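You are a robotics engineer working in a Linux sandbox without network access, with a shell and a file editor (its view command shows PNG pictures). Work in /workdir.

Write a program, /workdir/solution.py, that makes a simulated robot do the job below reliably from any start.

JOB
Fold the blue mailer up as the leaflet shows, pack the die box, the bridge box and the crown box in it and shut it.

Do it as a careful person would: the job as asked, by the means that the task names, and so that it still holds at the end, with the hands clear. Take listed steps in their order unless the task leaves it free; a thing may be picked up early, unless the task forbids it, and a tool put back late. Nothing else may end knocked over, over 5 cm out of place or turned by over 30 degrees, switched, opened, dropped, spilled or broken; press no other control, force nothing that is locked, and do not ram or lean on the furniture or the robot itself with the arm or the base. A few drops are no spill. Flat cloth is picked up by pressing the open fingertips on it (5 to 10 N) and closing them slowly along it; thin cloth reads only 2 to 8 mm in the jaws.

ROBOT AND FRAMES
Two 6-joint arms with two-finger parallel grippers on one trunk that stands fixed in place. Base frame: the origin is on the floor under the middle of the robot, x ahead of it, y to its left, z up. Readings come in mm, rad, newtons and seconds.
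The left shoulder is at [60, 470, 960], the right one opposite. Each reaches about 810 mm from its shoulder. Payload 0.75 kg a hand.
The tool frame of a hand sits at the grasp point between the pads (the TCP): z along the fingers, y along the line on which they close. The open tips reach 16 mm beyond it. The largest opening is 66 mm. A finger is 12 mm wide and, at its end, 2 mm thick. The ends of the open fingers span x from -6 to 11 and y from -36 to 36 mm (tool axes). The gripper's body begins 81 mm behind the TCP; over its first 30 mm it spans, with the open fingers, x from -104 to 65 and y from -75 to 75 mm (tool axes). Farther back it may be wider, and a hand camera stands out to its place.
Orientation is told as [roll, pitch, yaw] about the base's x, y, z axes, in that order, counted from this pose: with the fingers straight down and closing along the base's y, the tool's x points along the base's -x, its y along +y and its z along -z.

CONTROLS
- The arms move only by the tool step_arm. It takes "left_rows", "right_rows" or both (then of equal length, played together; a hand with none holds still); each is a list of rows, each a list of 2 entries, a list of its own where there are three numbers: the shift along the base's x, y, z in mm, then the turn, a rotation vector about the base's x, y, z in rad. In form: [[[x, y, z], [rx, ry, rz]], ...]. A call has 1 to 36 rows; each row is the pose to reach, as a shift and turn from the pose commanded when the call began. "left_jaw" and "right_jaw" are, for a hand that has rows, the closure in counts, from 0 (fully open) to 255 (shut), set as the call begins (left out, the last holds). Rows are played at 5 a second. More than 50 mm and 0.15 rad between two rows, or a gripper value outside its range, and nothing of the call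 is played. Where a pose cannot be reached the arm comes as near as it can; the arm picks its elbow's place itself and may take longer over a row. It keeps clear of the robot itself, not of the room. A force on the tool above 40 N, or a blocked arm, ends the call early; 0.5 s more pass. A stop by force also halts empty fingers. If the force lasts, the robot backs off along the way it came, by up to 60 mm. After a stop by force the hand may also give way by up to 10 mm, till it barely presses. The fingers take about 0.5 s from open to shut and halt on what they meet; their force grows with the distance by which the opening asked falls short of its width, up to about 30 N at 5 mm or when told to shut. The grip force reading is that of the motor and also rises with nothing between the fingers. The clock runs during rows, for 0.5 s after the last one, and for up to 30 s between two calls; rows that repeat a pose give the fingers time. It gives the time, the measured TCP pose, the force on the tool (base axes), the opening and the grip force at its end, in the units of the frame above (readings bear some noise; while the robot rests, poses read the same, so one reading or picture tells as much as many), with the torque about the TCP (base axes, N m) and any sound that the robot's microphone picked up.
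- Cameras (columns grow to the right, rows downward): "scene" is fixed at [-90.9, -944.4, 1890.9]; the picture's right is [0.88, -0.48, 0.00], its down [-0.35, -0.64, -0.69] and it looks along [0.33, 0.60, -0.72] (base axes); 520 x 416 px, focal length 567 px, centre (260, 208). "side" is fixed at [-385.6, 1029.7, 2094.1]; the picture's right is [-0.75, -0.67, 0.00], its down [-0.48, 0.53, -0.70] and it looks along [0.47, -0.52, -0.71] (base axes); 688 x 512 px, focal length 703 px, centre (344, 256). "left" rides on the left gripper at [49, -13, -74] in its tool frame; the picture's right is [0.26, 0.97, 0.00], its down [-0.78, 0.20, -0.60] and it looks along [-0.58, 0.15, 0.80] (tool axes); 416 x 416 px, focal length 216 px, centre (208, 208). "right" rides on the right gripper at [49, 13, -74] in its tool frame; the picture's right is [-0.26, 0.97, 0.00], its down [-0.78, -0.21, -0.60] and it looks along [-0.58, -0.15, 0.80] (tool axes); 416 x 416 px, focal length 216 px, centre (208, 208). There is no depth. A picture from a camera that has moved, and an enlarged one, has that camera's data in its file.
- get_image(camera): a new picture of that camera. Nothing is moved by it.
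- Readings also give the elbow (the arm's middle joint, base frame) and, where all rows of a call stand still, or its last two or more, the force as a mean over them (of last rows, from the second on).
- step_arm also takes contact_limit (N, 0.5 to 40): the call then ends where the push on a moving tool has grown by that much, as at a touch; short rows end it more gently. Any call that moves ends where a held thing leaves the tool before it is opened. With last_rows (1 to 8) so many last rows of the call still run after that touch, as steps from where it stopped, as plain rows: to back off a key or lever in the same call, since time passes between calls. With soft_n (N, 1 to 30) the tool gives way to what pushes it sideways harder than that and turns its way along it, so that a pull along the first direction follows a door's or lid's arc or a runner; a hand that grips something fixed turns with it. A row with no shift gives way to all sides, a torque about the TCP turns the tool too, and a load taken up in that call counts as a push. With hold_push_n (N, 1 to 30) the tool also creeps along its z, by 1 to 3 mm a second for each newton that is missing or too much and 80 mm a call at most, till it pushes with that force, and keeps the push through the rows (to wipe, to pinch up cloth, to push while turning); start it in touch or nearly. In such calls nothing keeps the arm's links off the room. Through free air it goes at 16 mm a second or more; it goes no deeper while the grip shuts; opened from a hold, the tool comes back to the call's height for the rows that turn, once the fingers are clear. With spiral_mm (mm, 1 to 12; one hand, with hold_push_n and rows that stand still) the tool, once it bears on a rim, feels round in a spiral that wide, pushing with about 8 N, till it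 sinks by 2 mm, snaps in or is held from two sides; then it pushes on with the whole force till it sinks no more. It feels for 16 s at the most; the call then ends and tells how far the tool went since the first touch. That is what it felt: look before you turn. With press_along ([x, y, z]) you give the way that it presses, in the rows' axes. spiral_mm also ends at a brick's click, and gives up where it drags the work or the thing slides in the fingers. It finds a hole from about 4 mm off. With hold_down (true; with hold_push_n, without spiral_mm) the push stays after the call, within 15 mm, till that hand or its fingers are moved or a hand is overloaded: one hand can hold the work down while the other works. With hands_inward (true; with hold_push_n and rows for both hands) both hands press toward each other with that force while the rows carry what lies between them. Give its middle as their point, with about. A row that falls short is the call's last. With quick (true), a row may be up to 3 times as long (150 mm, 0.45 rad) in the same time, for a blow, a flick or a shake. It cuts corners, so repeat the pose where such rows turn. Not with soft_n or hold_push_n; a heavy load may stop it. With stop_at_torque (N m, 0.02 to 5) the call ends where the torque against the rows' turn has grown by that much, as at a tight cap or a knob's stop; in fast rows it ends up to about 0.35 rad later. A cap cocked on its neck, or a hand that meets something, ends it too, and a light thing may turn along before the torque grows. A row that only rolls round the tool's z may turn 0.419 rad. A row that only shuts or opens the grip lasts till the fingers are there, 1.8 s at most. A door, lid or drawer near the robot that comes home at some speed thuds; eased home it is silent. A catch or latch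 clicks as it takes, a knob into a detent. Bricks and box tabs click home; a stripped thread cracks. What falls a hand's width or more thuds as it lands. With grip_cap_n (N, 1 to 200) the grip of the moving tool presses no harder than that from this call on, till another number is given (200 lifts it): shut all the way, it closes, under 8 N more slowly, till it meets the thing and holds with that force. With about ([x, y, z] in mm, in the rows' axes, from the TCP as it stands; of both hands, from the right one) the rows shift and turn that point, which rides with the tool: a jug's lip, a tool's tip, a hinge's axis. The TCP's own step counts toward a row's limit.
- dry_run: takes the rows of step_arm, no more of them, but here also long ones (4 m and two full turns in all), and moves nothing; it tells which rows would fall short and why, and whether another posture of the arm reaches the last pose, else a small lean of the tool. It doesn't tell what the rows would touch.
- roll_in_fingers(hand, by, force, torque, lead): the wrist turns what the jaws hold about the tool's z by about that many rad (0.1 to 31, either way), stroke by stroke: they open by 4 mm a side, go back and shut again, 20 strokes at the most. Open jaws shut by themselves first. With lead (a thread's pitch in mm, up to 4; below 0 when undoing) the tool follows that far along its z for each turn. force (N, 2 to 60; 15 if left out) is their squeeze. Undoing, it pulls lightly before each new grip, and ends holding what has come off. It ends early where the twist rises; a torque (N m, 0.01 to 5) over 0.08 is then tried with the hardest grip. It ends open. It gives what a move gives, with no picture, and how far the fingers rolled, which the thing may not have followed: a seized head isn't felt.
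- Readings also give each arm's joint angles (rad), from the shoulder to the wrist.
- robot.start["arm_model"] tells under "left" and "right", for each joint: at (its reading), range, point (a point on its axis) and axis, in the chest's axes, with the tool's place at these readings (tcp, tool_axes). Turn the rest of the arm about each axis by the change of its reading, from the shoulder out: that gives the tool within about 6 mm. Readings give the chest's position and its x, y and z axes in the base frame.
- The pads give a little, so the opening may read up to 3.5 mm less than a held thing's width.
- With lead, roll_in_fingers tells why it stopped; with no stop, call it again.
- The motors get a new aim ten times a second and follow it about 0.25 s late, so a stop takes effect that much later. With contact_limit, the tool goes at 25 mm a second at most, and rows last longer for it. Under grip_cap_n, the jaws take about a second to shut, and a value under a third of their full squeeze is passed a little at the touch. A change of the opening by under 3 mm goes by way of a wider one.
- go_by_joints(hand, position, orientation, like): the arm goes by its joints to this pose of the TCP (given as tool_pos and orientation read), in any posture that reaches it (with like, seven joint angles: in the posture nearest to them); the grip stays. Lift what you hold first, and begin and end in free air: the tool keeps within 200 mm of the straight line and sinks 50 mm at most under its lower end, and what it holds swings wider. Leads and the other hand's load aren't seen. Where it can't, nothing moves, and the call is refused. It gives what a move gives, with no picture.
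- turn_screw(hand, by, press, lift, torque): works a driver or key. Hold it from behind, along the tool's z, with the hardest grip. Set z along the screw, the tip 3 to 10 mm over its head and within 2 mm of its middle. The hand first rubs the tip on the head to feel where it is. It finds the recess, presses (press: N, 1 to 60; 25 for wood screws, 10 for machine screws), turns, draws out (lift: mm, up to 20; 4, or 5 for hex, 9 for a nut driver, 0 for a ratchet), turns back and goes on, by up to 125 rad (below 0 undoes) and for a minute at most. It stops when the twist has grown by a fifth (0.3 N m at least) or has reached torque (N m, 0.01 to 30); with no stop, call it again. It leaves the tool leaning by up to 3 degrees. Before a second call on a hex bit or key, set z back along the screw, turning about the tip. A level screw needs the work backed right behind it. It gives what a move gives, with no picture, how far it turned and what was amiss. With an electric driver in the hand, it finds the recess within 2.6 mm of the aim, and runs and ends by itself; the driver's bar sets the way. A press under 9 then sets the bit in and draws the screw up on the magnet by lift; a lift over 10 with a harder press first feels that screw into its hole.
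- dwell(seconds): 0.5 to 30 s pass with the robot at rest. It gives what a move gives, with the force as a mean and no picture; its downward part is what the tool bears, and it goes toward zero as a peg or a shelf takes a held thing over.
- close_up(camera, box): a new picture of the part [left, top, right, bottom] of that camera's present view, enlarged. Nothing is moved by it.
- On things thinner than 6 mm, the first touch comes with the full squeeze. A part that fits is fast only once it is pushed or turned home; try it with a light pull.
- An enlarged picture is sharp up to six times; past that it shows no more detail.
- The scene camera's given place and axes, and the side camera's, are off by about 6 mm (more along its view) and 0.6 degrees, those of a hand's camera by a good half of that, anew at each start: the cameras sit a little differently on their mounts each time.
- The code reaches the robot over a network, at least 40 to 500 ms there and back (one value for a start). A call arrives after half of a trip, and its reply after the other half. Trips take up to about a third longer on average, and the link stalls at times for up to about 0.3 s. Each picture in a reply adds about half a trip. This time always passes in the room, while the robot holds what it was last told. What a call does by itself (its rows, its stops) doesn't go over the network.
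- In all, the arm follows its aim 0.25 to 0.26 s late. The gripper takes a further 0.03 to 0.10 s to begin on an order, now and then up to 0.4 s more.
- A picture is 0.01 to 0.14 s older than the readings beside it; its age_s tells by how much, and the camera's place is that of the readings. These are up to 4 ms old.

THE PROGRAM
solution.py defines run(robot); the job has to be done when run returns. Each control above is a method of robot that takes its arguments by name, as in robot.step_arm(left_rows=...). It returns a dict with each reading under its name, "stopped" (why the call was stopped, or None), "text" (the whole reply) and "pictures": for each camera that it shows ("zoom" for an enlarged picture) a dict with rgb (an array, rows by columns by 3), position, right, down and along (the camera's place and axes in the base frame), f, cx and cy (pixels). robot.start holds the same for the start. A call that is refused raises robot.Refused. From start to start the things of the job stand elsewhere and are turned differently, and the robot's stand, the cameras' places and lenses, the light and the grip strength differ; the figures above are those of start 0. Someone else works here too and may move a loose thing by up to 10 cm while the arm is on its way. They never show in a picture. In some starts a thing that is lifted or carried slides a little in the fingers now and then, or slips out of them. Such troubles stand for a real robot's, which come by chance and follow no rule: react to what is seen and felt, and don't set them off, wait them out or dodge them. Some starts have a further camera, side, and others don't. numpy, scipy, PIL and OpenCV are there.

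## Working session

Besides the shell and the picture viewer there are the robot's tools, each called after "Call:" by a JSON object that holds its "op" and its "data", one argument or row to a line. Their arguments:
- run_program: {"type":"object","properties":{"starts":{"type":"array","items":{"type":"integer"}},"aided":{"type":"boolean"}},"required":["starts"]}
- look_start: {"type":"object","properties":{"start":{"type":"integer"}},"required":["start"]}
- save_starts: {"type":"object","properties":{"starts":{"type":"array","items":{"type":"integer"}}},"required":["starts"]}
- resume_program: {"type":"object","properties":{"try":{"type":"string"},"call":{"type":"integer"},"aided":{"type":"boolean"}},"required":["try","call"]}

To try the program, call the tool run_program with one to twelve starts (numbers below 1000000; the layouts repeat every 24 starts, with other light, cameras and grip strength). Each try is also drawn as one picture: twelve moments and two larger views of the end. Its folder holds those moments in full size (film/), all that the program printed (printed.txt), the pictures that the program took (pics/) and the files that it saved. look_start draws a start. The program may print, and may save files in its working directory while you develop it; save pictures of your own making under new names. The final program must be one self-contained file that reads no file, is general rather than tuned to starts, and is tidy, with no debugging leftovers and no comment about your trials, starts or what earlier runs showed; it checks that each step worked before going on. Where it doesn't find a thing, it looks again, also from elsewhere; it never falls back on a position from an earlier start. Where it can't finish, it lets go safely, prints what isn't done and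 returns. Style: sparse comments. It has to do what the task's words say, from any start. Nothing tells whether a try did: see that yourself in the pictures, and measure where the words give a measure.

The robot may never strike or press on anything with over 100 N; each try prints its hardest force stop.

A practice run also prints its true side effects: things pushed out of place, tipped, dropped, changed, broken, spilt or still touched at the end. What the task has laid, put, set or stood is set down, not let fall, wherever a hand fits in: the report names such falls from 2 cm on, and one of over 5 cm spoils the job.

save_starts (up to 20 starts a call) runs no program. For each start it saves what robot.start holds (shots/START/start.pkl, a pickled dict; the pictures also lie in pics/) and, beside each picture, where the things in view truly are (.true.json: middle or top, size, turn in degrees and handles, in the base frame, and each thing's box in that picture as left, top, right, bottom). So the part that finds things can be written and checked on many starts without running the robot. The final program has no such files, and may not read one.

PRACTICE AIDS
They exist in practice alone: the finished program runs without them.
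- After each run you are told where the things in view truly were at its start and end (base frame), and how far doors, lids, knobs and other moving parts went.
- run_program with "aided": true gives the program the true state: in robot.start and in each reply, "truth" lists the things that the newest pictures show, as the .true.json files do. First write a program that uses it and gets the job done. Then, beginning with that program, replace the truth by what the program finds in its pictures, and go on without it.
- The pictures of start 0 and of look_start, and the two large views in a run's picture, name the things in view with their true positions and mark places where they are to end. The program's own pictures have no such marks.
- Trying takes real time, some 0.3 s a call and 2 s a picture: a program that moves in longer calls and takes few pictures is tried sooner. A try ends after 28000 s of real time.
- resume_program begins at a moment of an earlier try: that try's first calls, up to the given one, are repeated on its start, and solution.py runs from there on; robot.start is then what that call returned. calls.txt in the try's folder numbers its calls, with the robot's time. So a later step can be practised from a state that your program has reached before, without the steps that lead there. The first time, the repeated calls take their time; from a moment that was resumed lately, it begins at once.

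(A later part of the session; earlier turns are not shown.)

```bash
cd /workdir; ls; wc -l src/*.py | tail -40
```

```text
cal16.pkl
cal22.pkl
cal4.pkl
dbg.py
dev.py
f1.py
feas.py
fing.pkl
fmap.py
geo1.py
job_before_flip_cleanup.py
m.png
m1.txt
m2.txt
mk.py
mock.py
mont.py
o.png
pics
rect.py
runs
shots
solution.py
src
start0
t1.py
t10.py
t11.py
t12.py
t13.py
t14.py
t15.py
t16.py
t17.py
t18.py
t19.py
t2.py
t20.py
t21.py
t3.py
t30.py
t31.py
t32.py
t4.py
t5.py
t6.py
t7.py
t8.py
t9.py
top.py
   251 src/arm.py
    79 src/calib.py
    20 src/e1.py
    33 src/e10.py
    16 src/e11.py
    26 src/e12.py
    12 src/e13.py
     8 src/e14.py
    10 src/e15.py
    15 src/e16.py
    18 src/e17.py
    13 src/e18.py
    29 src/e19.py
    27 src/e2.py
     6 src/e20.py
    35 src/e21.py
    29 src/e22.py
    35 src/e23.py
    23 src/e24.py
    27 src/e25.py
    42 src/e26.py
    27 src/e27.py
    17 src/e3.py
    32 src/e4.py
    28 src/e5.py
    21 src/e6.py
    11 src/e7.py
    29 src/e8.py
     9 src/e9.py
   119 src/eyes.py
    42 src/head.py
   535 src/job.py
   161 src/model.py
   267 src/vision.py
   134 src/x_dev.py
    75 src/x_lib.py
  2261 total
```

```bash
cd /workdir; cat src/job.py
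```

```text
# ---------------------------------------------------------------- reaching
def behind(p, R, push, width):
    """The hand's pose that puts the end of the rear finger, as seen along push, at p."""
    return p + R[:, 1] * np.sign(R[:, 1] @ push) * width / 2, R


def sole(R):
    """How far a fingertip's lowest corner lies under its middle."""
    return (5 * abs(R[2, 0]) + 2.2 * abs(R[2, 1])) * UP


def leaning(arm, push, back=(0,), aside=(0,)):
    """Tool axes that close along push, with their rank: leaning back and to the left by these angles, best first."""
    level = np.cross(UP, push)
    axes = [(abs(a - back[0]) + 0.3 * abs(b - aside[0]), turn(-np.radians(a) * level) @ turn(-np.radians(b) * push)
             @ pointing(bearing(push), 90, roll)) for a in back for b in aside for roll in (90, -90)]
    return [(rank + arm.swing(R), R) for rank, R in axes]


def on_platform(p, R):
    points = hand_points(p, R, OPEN)
    return ((points[:, 0] < 205) & (points[:, 2] < 848)).any()


def flatwise(heading, roll):
    """Tool axes, in a flat panel's axes, with the fingers on both its faces."""
    return pointing(heading, 0, 90 + roll)


HOLDING = 14
ANY_SIDE = (0, 10, -10, 20, -20, 30, -30, 38, -38)


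class Reacher(Watcher):
    things = np.zeros((0, 3))

    def other(self, arm):
        return self.right if arm is self.left else self.left

    def hindrance(self, arm, poses, width, touch=(), alone=False, margin=4, mailer=None):
        """What is in the way of these poses, if anything. The fingers may touch the panels named."""
        if arm.room(poses) < 0:
            return 'the joints'
        other = self.other(arm)
        others = hand_points(*other.aim, other.width)
        mailer = mailer or self.mailer
        card, raised = mailer.cloud(), mailer.cloud(touch)
        raised = raised[raised[:, 2] > TABLE + 5]
        for p, R, *_ in poses:
            body = p + BODY @ R.T
            if body[:, 2].min() < TABLE + 8:
                return 'the table'
            if on_platform(p, R):
                return 'the platform'
            if not alone and min(body_gap(others, p, R), finger_gap(others, p, R, width)) < 22:
                return 'the other hand'
            if body_gap(card, p, R) < margin + 2 or finger_gap(raised, p, R, width) < margin:
                return 'the card'
            if min(body_gap(self.things, p, R), finger_gap(self.things, p, R, width)) < margin:
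                return 'another thing'

    def over(self, arm, p, R, height):
        p = np.r_[p[:2], max(p[2], TABLE + height)]
        while arm.joints(p, R)[2] < arm.LOW[2] + 0.05:
            p = p + 5 * unit((arm.shoulder - p) * [1, 1, 0])
        for _ in range(8):
            R = arm.pose(np.clip(arm.joints(p, R), arm.LOW + 0.03, arm.HIGH - 0.03))[1]
        return p, R

    def travel(self, arm, p, R, width):
        """Up, across by the lowest clear way, and down to the pose."""
        self.let_go(arm, 0)
        shares = np.linspace(0, 1, 14)
        for margin, height, straight in itertools.product((10, 2), (25, 50, 90, 130, 180, 250), (True, False)):
            a, b = (arm.joints(*self.over(arm, *end, height)) for end in (arm.aim, (p, R)))
            way = [arm.between(a, b, t) if straight else arm.pose(a + t * (b - a)) for t in shares]
            if not self.hindrance(arm, way, max(width, arm.width), margin=margin):
                break
        else:
            raise NoWay(f'the {arm.name} hand has no clear way')
        start, *way = way[::13] if straight else way
        if abs(width - arm.width) < 3:
            return self.move({arm: [start, *way, (p, R)]})
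        self.move({arm: [start]})
        self.move({arm: [*way, (p, R)]}, jaws={arm: width})

    def let_go(self, arm, rise=30):
        p, R = arm.aim
        if arm.force.any() or rise:
            self.move({arm: [(p, R), (p + rise * unit(0.2 * UP - R[:, 2]), R)]})

    def stand_back(self, arm):
        R = pointing(-60 * arm.side, 75)
        self.travel(arm, np.r_[360, self.mailer.p[1] + 270 * arm.side, TABLE + 150], R, arm.width)

    def overlook(self, arm, turned=0):
        """Takes the open hand to where its camera has the whole mailer before it."""
        for distance, dip, heading in itertools.product((220, 270, 330), (85, 70), (75, 95, 55)):
            pose = self.viewpoint(arm, pointing(-(heading + turned) * arm.side, dip), self.mailer.at(0, 10 * arm.side, 30), distance)
            if not self.hindrance(arm, [pose], OPEN, margin=25):
                return self.travel(arm, *pose, OPEN)

    def get_clear(self):
        """After a mishap: the hands let go and draw back the way their fingers point."""
        for arm in self.arms:
            if arm.force.any() or finger_gap(self.mailer.cloud(), arm.p, arm.R, arm.width) < 25:
                p, R = arm.p, arm.R
                self.move({arm: [(p + 2 * UP, R)]}, jaws={arm: min(OPEN, arm.width + 18)}, rest=2, grip_cap_n=200)
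                self.move({arm: [self.over(arm, p - 55 * R[:, 2], R, p[2] - TABLE + 30)]}, speed=70)

    def look(self, arm, moved=None, shift=6, spread=0.22):
        """Finds anew how the mailer lies; moved: the angles that some creases are now thought to have."""
        self.mailer = self.mailer.folded(moved or {})
        sigma = unsure(shift, shift / 2, creases=2)
        sigma[[5 + INDEX[name] for name in moved or ()]] = spread
        for turned in (0, 30, -30):
            if arm:
                self.overlook(arm, turned)
            views = [self.fixed_view(name, self.mailer.at(40, 0, 50), 260) for name in self.trusted]
            views += [self.hand_view(hand) for hand in self.arms if hand is arm or not arm]
            for lost in (False, True):
                m, seen = self.mailer.copy(), [copy.copy(view) for view in views]
                if lost:
                    m = locate(m, seen, m.yaw + np.radians(np.arange(-60, 61, 5)))[0]
                estimate(m, seen, sigma)
                self.saw(m, seen)
                if share_found(seen) > 0.4:
                    self.mailer = m
                    return m
        raise Trouble('the mailer was lost from sight')

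    def press(self, arm, p, R, force=21):
        self.travel(arm, p + 8 * UP, R, HOLDING)
        self.move({arm: [(p, R), (p, R, -force * UP)]}, speed=40)

    def stances(self, arm, spots):
        """Poses, best first, in which both fingertips press on one of these spots of the flat card."""
        options = []
        for k, spot in enumerate(spots):
            p = self.mailer.at(*spot, CARD / 2)
            if arm.force.any() and np.linalg.norm(p - arm.p) < 15:
                options.append((-9, arm.aim))
            for aside, dip, roll in itertools.product((-40, -20, 0, 20, 40), range(35, 91, 5), (0, -70, 70)):
                R = pointing(bearing(p - arm.shoulder) + aside, dip, roll)
                if arm.room([(p, R)]) > 0 and not on_platform(p - 30 * UP, R):
                    rank = 6 * k + abs(aside) / 5 + abs(dip - 65) / 3 + abs(roll) / 7
                    options.append((rank, (p + sole(R) + abs(R[2, 1]) * HOLDING / 2 * UP, R)))
        return [pose for _, pose in sorted(options, key=lambda option: option[0])
                if not self.hindrance(arm, [pose], HOLDING, alone=True)]

    def hold(self, arm, spots):
        for stance in self.stances(arm, spots):
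            if not self.hindrance(arm, [stance], HOLDING, margin=8):
                return self.press(arm, *stance, force=10)
        raise NoWay('there is no place to hold the mailer down')

    def arrange(self, arm, options, plan, width, moved, spots):
        """Takes the best option whose plan (hand poses, the mailer's states) is clear and leaves the other hand room.

        That hand is put to press on one of the spots, or stands back if there are none; with None it stays."""
        other, clear, self.touched = self.other(arm), {}, moved
        stances = functools.cache(lambda: self.stances(other, spots) if spots else [other.aim if spots is None else None])
        options = [option for _, option in sorted(options, key=lambda option: option[0])]

        def work(option):
            poses, states = plan(option)
            why = arm.room(poses) < 0 and 'the joints'
            for pose, m in zip(poses, states):
                why = why or self.hindrance(arm, [pose], width, moved, alone=True, mailer=m)
            self.why(why, poses)
            card = np.vstack([m.cloud() for m in states])[::2]
            return not why and (card[card[:, 2] > TABLE + 6], np.vstack([hand_points(*pose[:2], width) for pose in poses]))

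        def gap(pose, card, hand):
            return min(min(body_gap(points, *pose), finger_gap(points, *pose, HOLDING)) + bonus
                       for points, bonus in ((card, 99 if spots is None else 18), (hand, 0)))

        for need in (35, 22):
            for k, option in enumerate(options):
                if k not in clear:
                    clear[k] = work(option)
                for stance in stances() if clear[k] else ():
                    if stance is None:
                        if gap(other.aim, *clear[k]) < 60:
                            self.stand_back(other)
                        self.let_go(other, 30 * other.force.any())
                        return option
                    if gap(stance, *clear[k]) > need:
                        self.chosen(arm, plan(option)[0], stance, gap(stance, *clear[k]))
                        if spots and not (other.force.any() and np.allclose(stance[0], other.aim[0])):
                            if body_gap(hand_points(*arm.aim, arm.width), stance[0] + 40 * UP, stance[1]) < 70:
                                self.stand_back(arm)
                            self.press(other, *stance)
                        return option
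        raise NoWay(f'the hands cannot get at the {moved[0]}')


# ---------------------------------------------------------------- folding
HANDLE = 'back_ear', 1
BASE = [(-10, -45), (15, -45), (25, -60), (25, -75), (20, -105), (0, -135), (0, -195)]


class Folder(Reacher):
    def unpinch(self, arm, width=30, away=30):
        self.grip(arm, width)
        p, R = arm.aim
        self.move({arm: [self.over(arm, p - away * R[:, 2], R, p[2] - TABLE + 0.8 * away)]}, speed=100)

    def take(self, arm, name, spots, headings, states, holds=(), touch=(), width=36):
        """Pinches a panel at one of these spots; gives the poses that carry it through these states of the mailer.

        headings: ways that the fingers may point in the flat panel, best first."""
        def plan(option):
            spot, grasp = option
            poses = [(m.on(name, *spot), m.frames()[0][INDEX[name]] @ grasp) for m in states]
            line = spot - np.arange(80)[:, None] * grasp[:2, 2]
            depth = np.any([_inside(INDEX[n], line, 0.1) for n in (name, *touch)], 0).sum()
            edge, R = self.mailer.on(name, *line[depth - 1]), poses[0][1]
            return [(edge + k * R[:, 2], R) for k in (-9, 0.6 * depth)] + poses, [self.mailer] * 2 + states

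        options = [(10 * i + 4 * k + arm.swing(plan((spot, grasp))[0][0][1]), (spot, grasp))
                   for i, spot in enumerate(spots) for k, heading in enumerate(headings)
                   for grasp in (flatwise(heading, 0), flatwise(heading, 180))]
        before, first, *poses = plan(self.arrange(arm, options, plan, 6, [name, *touch], holds))[0]
        self.travel(arm, *before, width)
        self.move({arm: [first, poses[0]]}, speed=70)
        self.settle(arm, within=2)
        self.grip(arm, 0)
        if arm.width < 0.7:
            raise Trouble(f'the pinch missed the {name}')
        return [(*pose, m) for pose, m in zip(poses, states)]

    def carry(self, arm, steps, speed=80):
        self.move({arm: [(p, R) for p, R, _ in steps]}, speed=speed)
        self.mailer = steps[-1][2].copy()
        self.probe_all(arm, self.mailer)

    def between(self, start, end, steps):
        """States of the mailer on the way from some crease angles to others."""
        return [self.mailer.folded({name: start.get(name, self.mailer[name]) * (1 - t) + end[name] * t for name in end})
                for t in np.linspace(0, 1, steps + 1)]

    def slide(self, m, x, y, yaw):
        """States of the mailer on the way to another place."""
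        states, spin = [], (yaw - m.yaw + np.pi) % (2 * np.pi) - np.pi
        for t, up in ((0, 0), (0.05, 2), (0.5, 2), (1, 2), (1, 0)):
            states.append(m.copy())
            states[-1].p, states[-1].R = m.p + np.r_[t * ([x, y] - m.p[:2]), up], turn(t * spin * UP) @ m.R
        return states

    def shift(self, arm, *place):
        """Slides the mailer to this place by its front wall or, while that is down, by its ear."""
        m = self.mailer
        if m['front'] > 50:
            states = self.slide(m.folded({'front': max(80, m['front'])}), *place)
            steps = self.take(arm, 'front', [(-101, v) for v in (25, -25, 45)], (0, -15, 15, -30, 30), states, (), width=30)
        else:
            steps = self.take(arm, HANDLE, [(95, 115)], (-90, -75, -105, -60, -120), self.slide(m, *place))
        self.carry(arm, steps)
        self.unpinch(arm)
        return {'front': m['front']}

    def twist_ear(self, arm, s):
        ear, leaned = ('front_ear', s), self.mailer['front']
        states = self.between({'front': 88}, {'front': 88, ear: 158}, 8)
        steps = self.take(arm, ear, [(-100, 123 * s)], (0, -15 * s, 15 * s), states, [(10, -195)], ['front'], width=26)
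        self.carry(arm, steps)
        self.carry(arm, steps[:3:-1])
        self.unpinch(arm, 16, 35)
        return {ear: 79, 'front': leaned}

    def hook(self, arm, s, holds):
        """Pinches a side by its inner wall, bends that over into a hook and then lifts the outer wall with it."""
        inner, top, outer = ('inner', s), ('top', s), ('outer', s)
        self.mailer[inner] = min(self.mailer[inner] + 20, max(self.mailer[inner], 55))

        def bent(rise, total):
            return {outer: rise, top: 0.6 * total, inner: 0.4 * total}

        for total in range(150, 70, -10):
            rise = min(92, 0.47 * total + 26)
            states = self.between({}, bent(4, total), 4) + self.between(bent(4, total), bent(rise, total + 4 - rise), 5)[1:]
            states.append(self.mailer.folded(bent(0.51 * rise, 0.5 * total)))
            try:
                steps = self.take(arm, inner, [(0, 205 * s)], [-90 * s + k for k in ANY_SIDE], states, holds,
                                  [top, ('front_ear', s), ('back_ear', s)], 58)
            except NoWay:
                continue
            print('hook', total, rise)
            for part in (steps[:5], steps[5:-1], steps[-1:]):
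                self.carry(arm, part, 60)
            self.unpinch(arm)
            self.mailer[top] = 3
            return {outer: 0.49 * rise, inner: 0.45 * total}
        raise NoWay('the side wall is out of reach')

    def push_ear(self, arm, ear):
        """Pushes a standing back ear round against its wall with the shut fingers."""
        m, s = self.mailer, ear[1]
        angles = np.r_[m[ear] - 16, np.linspace(m[ear], 178, 8)]
        rim = EDGES[EDGES[:, 0] == INDEX[ear], 1:3]

        def plan(R):
            poses = []
            for angle in angles:
                axes, origin = (part[INDEX[ear]] for part in m.folded({ear: angle}).frames())
                p = origin + axes @ [97, 122 * s, -CARD / 2 - 3]
                while finger_gap(origin + rim @ axes[:, :2].T, p, R, 0) < 1.5:
                    p = p - axes[:, 2]
                poses.append((p, R))
            return poses, [m.folded({ear: max(a, m[ear])}) for a in angles]

        options = [(abs(k - 95) / 2 + abs(dip - 34) + abs(roll) / 20, m.frames()[0][INDEX['back']] @ pointing(-s * k, dip, roll))
                   for k in (85, 95, 105, 115, 125) for dip in (28, 34, 40, 46) for roll in (0, 45, -45, 90, -90, 135, -135)]
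        poses = plan(self.arrange(arm, options, plan, 0, [ear, 'back'], None))[0]
        p, R = poses[0]
        self.travel(arm, p - 35 * R[:, 2], R, 0)
        for part in (poses[:5], poses[5:] + poses[-1:]):
            self.move({arm: part}, speed=60)
            self.probe_all(arm, m)
        self.move({arm: poses[:5:-1] + [(poses[6][0] - 70 * R[:, 2], R)]}, speed=80)

    def bar(self, arm, s, width=14):
        """Draws the front ear upright with the side of the fingers, and stays lying across both ears of this side."""
        m, ears = self.mailer, [('front_ear', s), ('back_ear', s)]
        angles = np.linspace(m['front'], 91, 4)

        def plan(R):
            down, ahead = (R[:, k] * np.sign(R[:, k] @ way) for k, way in ((0, -UP), (1, -m.R[:, 0])))
            keel = -24 * R[:, 2] + 13.6 * down + (width / 2 + 2.4) * ahead
            poses = [(m.folded({'front': a}).on(ears[0], -108, 129 * s) - keel, R) for a in angles]
            return [(poses[0][0] + 14 * UP, R)] + poses, [m.folded({'front': a}) for a in (angles[0], *angles)]

        ahead = np.degrees(m.yaw)
        options = [(abs(k - 86) + abs(dip - 22) + roll / 20, pointing(ahead - s * k, dip, roll))
                   for k in (90, 82, 74, 66) for dip in (17, 22, 28, 34) for roll in (0, 180)]
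        above, *poses = plan(self.arrange(arm, options, plan, width, ears, None))[0]
        self.travel(arm, *above, width)
        self.settle(arm)
        self.probe_all(arm, m)
        self.move({arm: [poses[0], (poses[0][0] - UP, above[1], -3 * UP)]}, speed=30)
        self.probe_all(arm, m)
        self.move({arm: [(p - UP, R, -3 * UP) for p, R in poses]}, speed=25)
        self.probe_all(arm, m)
        p, R = poses[-1]
        self.move({arm: [(p - UP, R, 2 * m.R[:, 0] - 5 * UP), (p - UP, R, m.R[:, 0] - 16 * UP)]}, speed=20, rest=1)
        self.probe_all(arm, m)
        m['front'] = 90

    def break_back(self, arm):
        """Works the back crease by the ear; then the other hand keeps the mailer from tipping back."""
        for most, ear in itertools.product((90, 84, 78, 72), (80, 72)):
            up = self.between({HANDLE: ear}, {'back': most, HANDLE: ear}, 6)
            try:
                self.carry(arm, self.take(arm, HANDLE, [(99, 116)], (-105, -115, -125, -135, -145), up + up[5:2:-1],
                                          BASE if self.mailer['back'] > 15 else ()))
            except NoWay:
                continue
            print('break', most, ear)
            if not self.other(arm).force.any():
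                self.hold(self.other(arm), BASE)
            self.unpinch(arm)
            return {'back': 0.53 * most - 13, HANDLE: 86}
        raise NoWay('the back ear is out of reach')

    def raise_back(self, arm):
        """Pinches the lid and holds the back wall nearly up; gives the step that stands it upright."""
        self.mailer['back'] = max(33, self.mailer['back'])
        states = self.between({}, {'back': 70, 'lid': 10}, 4) + [self.mailer.folded({'back': 89, 'lid': 13})]
        steps = self.take(arm, 'lid', [(180, 72), (195, 72), (212, 72)], (-120, -130, -110, -100), states, [(0, -195)],
                          [('wing', 1)], OPEN)
        self.carry(arm, steps[:-1])
        self.move({arm: [(*arm.aim, -3 * UP)]})
        return steps[-1]

    def roll(self, arm, s, holds, width=58):
        """Pushes a hooked side over the ears with the leading finger, till the hand straddles the wall."""
        m, inward = self.mailer, -s * self.mailer.R[:, 1]
        inner, top, outer = ('inner', s), ('top', s), ('outer', s)
        bent = m[top] + m[inner]
        way = [(m[outer] + t * (86 - m[outer]), bent + t * (88 - bent)) for t in (0, 0, 0.2, 0.4, 0.6, 0.8, 1)]
        way += [(87, total) for total in (100, 115, 130)]
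        states = [m.folded({outer: a, top: m[top] + (total - bent) / 2, inner: m[inner] + (total - bent) / 2}) for a, total in way]

        def plan(R):
            poses = []
            for k, state in enumerate(states):
                lean = turn(np.radians(np.interp(k, (3, 7), (12, 0))) * np.cross(inward, UP)) @ R
                tip, edge = (state.on(inner, -6, v * s, -CARD / 2) for v in (203, 223))
                face = unit(lean[:, 2] - 0.43 * inward)
                tip = min(tip, edge + 20 * face, key=lambda p: p @ inward)
                poses.append(behind(tip - (2 + 12 * (k == 0)) * inward, lean, -inward, width))
            poses.append((m.at(-6, s * (HALF_V - 3.5), 27), R))
            return poses, states + states[-1:]

        options = leaning(arm, inward, (2, 5, 8), [s * -k for k in (12, 18, 6, 25, 0, 32)])
        poses = plan(self.arrange(arm, options, plan, width, [inner, top, outer, ('front_ear', s), ('back_ear', s)], holds))[0]
        self.travel(arm, *poses[0], width)
        for a, b in ((1, 5), (5, 7), (7, 9), (9, None)):
            self.move({arm: poses[a:b]}, speed=60)
        self.settle(arm)
        self.grip(arm, 17)

    def arc(self, name, u, v, degrees, w=0.0):
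        """Where a point of the flat blank would be with that panel's crease at this angle."""
        return self.mailer.folded({name: degrees}).on(name, u, v, w)

    def outward(self, name):
        return self.mailer.R @ np.cross(UP, AXIS[INDEX[name]])

    def family(self, name):
        return [n for n, moves in zip(NAMES, MOVES[:, INDEX[name]]) if moves]

    def flip(self, arm, name, spots, most=54, press=23):
        """Raises a panel: one fingertip presses behind its crease, the other closes on its edge, and the hand rocks over."""
        out, start = self.outward(name), self.mailer[name]

        def at(option, angle, away=0.0, width=OPEN):
            R = turn(np.radians(angle) * np.cross(out, UP)) @ option[0]
            pivot = self.mailer.at(*option[1], CARD / 2) + (away - OPEN) * out + max(0, -OPEN * sin(angle)) * UP
            return behind(pivot + sole(R), R, out, width)

        def plan(option):
            return ([at(option, -5, 7), at(option, most / 2), at(option, most)],
                    [self.mailer.folded({name: start + a}) for a in (0, most / 2, most)])

        options = [(rank + 2 * k, (R, spot)) for rank, R in leaning(arm, -out, (2.4,), ANY_SIDE) for k, spot in enumerate(spots)]
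        option = self.arrange(arm, options, plan, OPEN, self.family(name), ())
        p, R = at(option, -5, 7) if start < 11 else at(option, 0, max(0, 7 - start / 4))
        self.travel(arm, p + 4 * UP, R, OPEN)
        self.settle(arm)
        if start < 11:
            self.move({arm: [(p - UP, R, -2 * UP), (p - UP - 12 * out, R, -1.5 * UP - out)]}, speed=30)
            self.mailer.p += min(0, (arm.p - p) @ out + 7) * out
        self.move({arm: [(*at(option, 0), -3 * UP), (*at(option, 0), -press * UP)]}, speed=30)
        tilt = 0
        for _ in range(4):
            # The inner fingertip has to bear the load, with the outer one just touching the table.
            excess = -OPEN * arm.R[2, 1] * np.sign(arm.R[:, 1] @ out) - 2.5
            if excess < 0.3 and (excess > -0.3 or start >= 11):
                break
            tilt += 1.2 * np.degrees(excess / OPEN)
            self.move({arm: [(*at(option, tilt), -press * UP)]})
        self.grip(arm, 0, grip_cap_n=14)
        self.glimpse('shut', arm, name)
        least = 50 * cos(start)
        if arm.width > least:
            self.move({arm: [(*at(option, a, 0, arm.width), -force * UP) for a, force in ((4, 19), (14, 15), (most, 10))]}, speed=45)
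        self.glimpse('flip', arm, name)
        held = arm.width > least
        if not held:
            self.move({arm: [(arm.p + 5 * UP, arm.R)]}, speed=50)
        self.grip(arm, OPEN, grip_cap_n=200)
        p, R = arm.aim
        self.move({arm: [(p, R), (p + 12 * out + 8 * UP, R), (p + 20 * out + 55 * UP, R)]}, speed=80)
        return {name: start + held * (21 - start / 4)}

    def sweep(self, arm, name, u, v, spots, most, width=30):
        """Pushes a raised panel over by its edge with one finger behind it, and lets it come back."""
        out = self.outward(name)
        hinge = self.mailer.on(name, *np.where(AXIS[INDEX[name]][:2], (u, v), PIVOT[INDEX[name]][:2]))
        start = np.clip(22, self.mailer[name] - 10, self.mailer[name])
        gap = self.arc(name, u, v, start)[2] - TABLE - 3

        def at(R, angle, away=0.0, up=0.0):
            along = unit(R[:, 2] - np.cross(UP, out) * (R[:, 2] @ np.cross(UP, out)))
            inward = unit(hinge - self.arc(name, u, v, angle))
            depth = min(22, gap / abs(along[2]) + max(0, angle - 45) / 2)
            p = self.arc(name, u, v, angle, -CARD / 2) + depth * (along if along @ out > inward @ out else inward)
            return behind(p + sole(R) + away * out + up * UP, R, -out, width)

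        def plan(R):
            angles = np.linspace(start, most, 5)
            return [at(R, a, 9 * (a == start)) for a in angles], [self.mailer.folded({name: a}) for a in angles]

        leans = (25, 30, 20, 15, 10) if start < 22 else (15, 20, 10, 25, 5)
        R = self.arrange(arm, leaning(arm, -out, leans, ANY_SIDE), plan, width, self.family(name), spots)
        self.travel(arm, *at(R, start, 9), width)
        way = [at(R, start, 2)] + [at(R, a) for a in np.r_[np.arange(start + 8, most, 12), most, most]]
        way += [at(R, a) for a in np.linspace(most, 0.45 * most, 6)] + [at(R, 0.42 * most, 5, 35)]
        self.move({arm: way}, speed=70)
        return {name: 0.53 * most - 8}


# ---------------------------------------------------------------- the job
LEFT_INNER, LEFT_OUTER = ('inner', 1), ('outer', 1)


class Job(Folder):
    def astray(self, shift, twist):
        x, y, yaw = self.station
        return np.linalg.norm(self.mailer.p[:2] - [x, y]) > shift or abs(self.mailer.yaw - yaw) > np.radians(twist)

    def next_fold(self):
        """The step that the mailer needs next, as a name, an action and its arguments."""
        m, arm = self.mailer, self.left
        if m['back'] < 15:
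            if m[HANDLE] < 11:
                return 'raise the left back ear', self.flip, arm, HANDLE, [(84, 137.3)]
            if m[HANDLE] < 79:
                return 'fold the left back ear', self.sweep, arm, HANDLE, 84, 137.3, [(0, -20), (0, -60), (0, -110), (0, -195)], 176
            if self.astray(22, 7):
                return 'bring the blank into place', self.shift, arm, *self.station
            if m[LEFT_INNER] < 29 and m['front'] < 11:
                return 'raise the left inner wall', self.flip, arm, LEFT_INNER, [(0, 223.2)]
            if m['front'] < 11:
                return 'raise the front wall', self.flip, arm, 'front', [(-121.5, v) for v in (25, -25, -50)]
            if m['front'] < 61 and max(m['front_ear', s] for s in (1, -1)) < 20:
                return 'fold the front wall', self.sweep, arm, 'front', -121.5, 30, [(45, -60), (40, -75), (30, -110), (20, -135)], 149
            for s in (1, -1):
                if m['front_ear', s] < 66:
                    return 'fold the front ears', self.twist_ear, arm, s
            self.station = self.stations[1]
            if self.astray(12, 5):
                return 'bring the blank into place', self.shift, arm, *self.station
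            return 'fold the back wall', self.break_back, arm
        if m['back'] < 25 and m[LEFT_OUTER] < 33:
            return 'fold the back wall', self.break_back, arm
        if m[LEFT_OUTER] < 33:
            return 'fold the left outer wall', self.hook, arm, 1, BASE

    def advance(self, step):
        name, action, *arguments = step
        print(name)
        try:
            moved = action(*arguments)
        except NoWay:
            if not self.astray(6, 3):
                raise
            moved = self.shift(self.left, *self.station)
        except Trouble as trouble:
            print(f'could not {name}: {trouble}')
            self.get_clear()
            return self.look(self.left, {crease: self.mailer[crease] for crease in self.touched}, 12, 0.45)
        self.look(self.left, moved)
```

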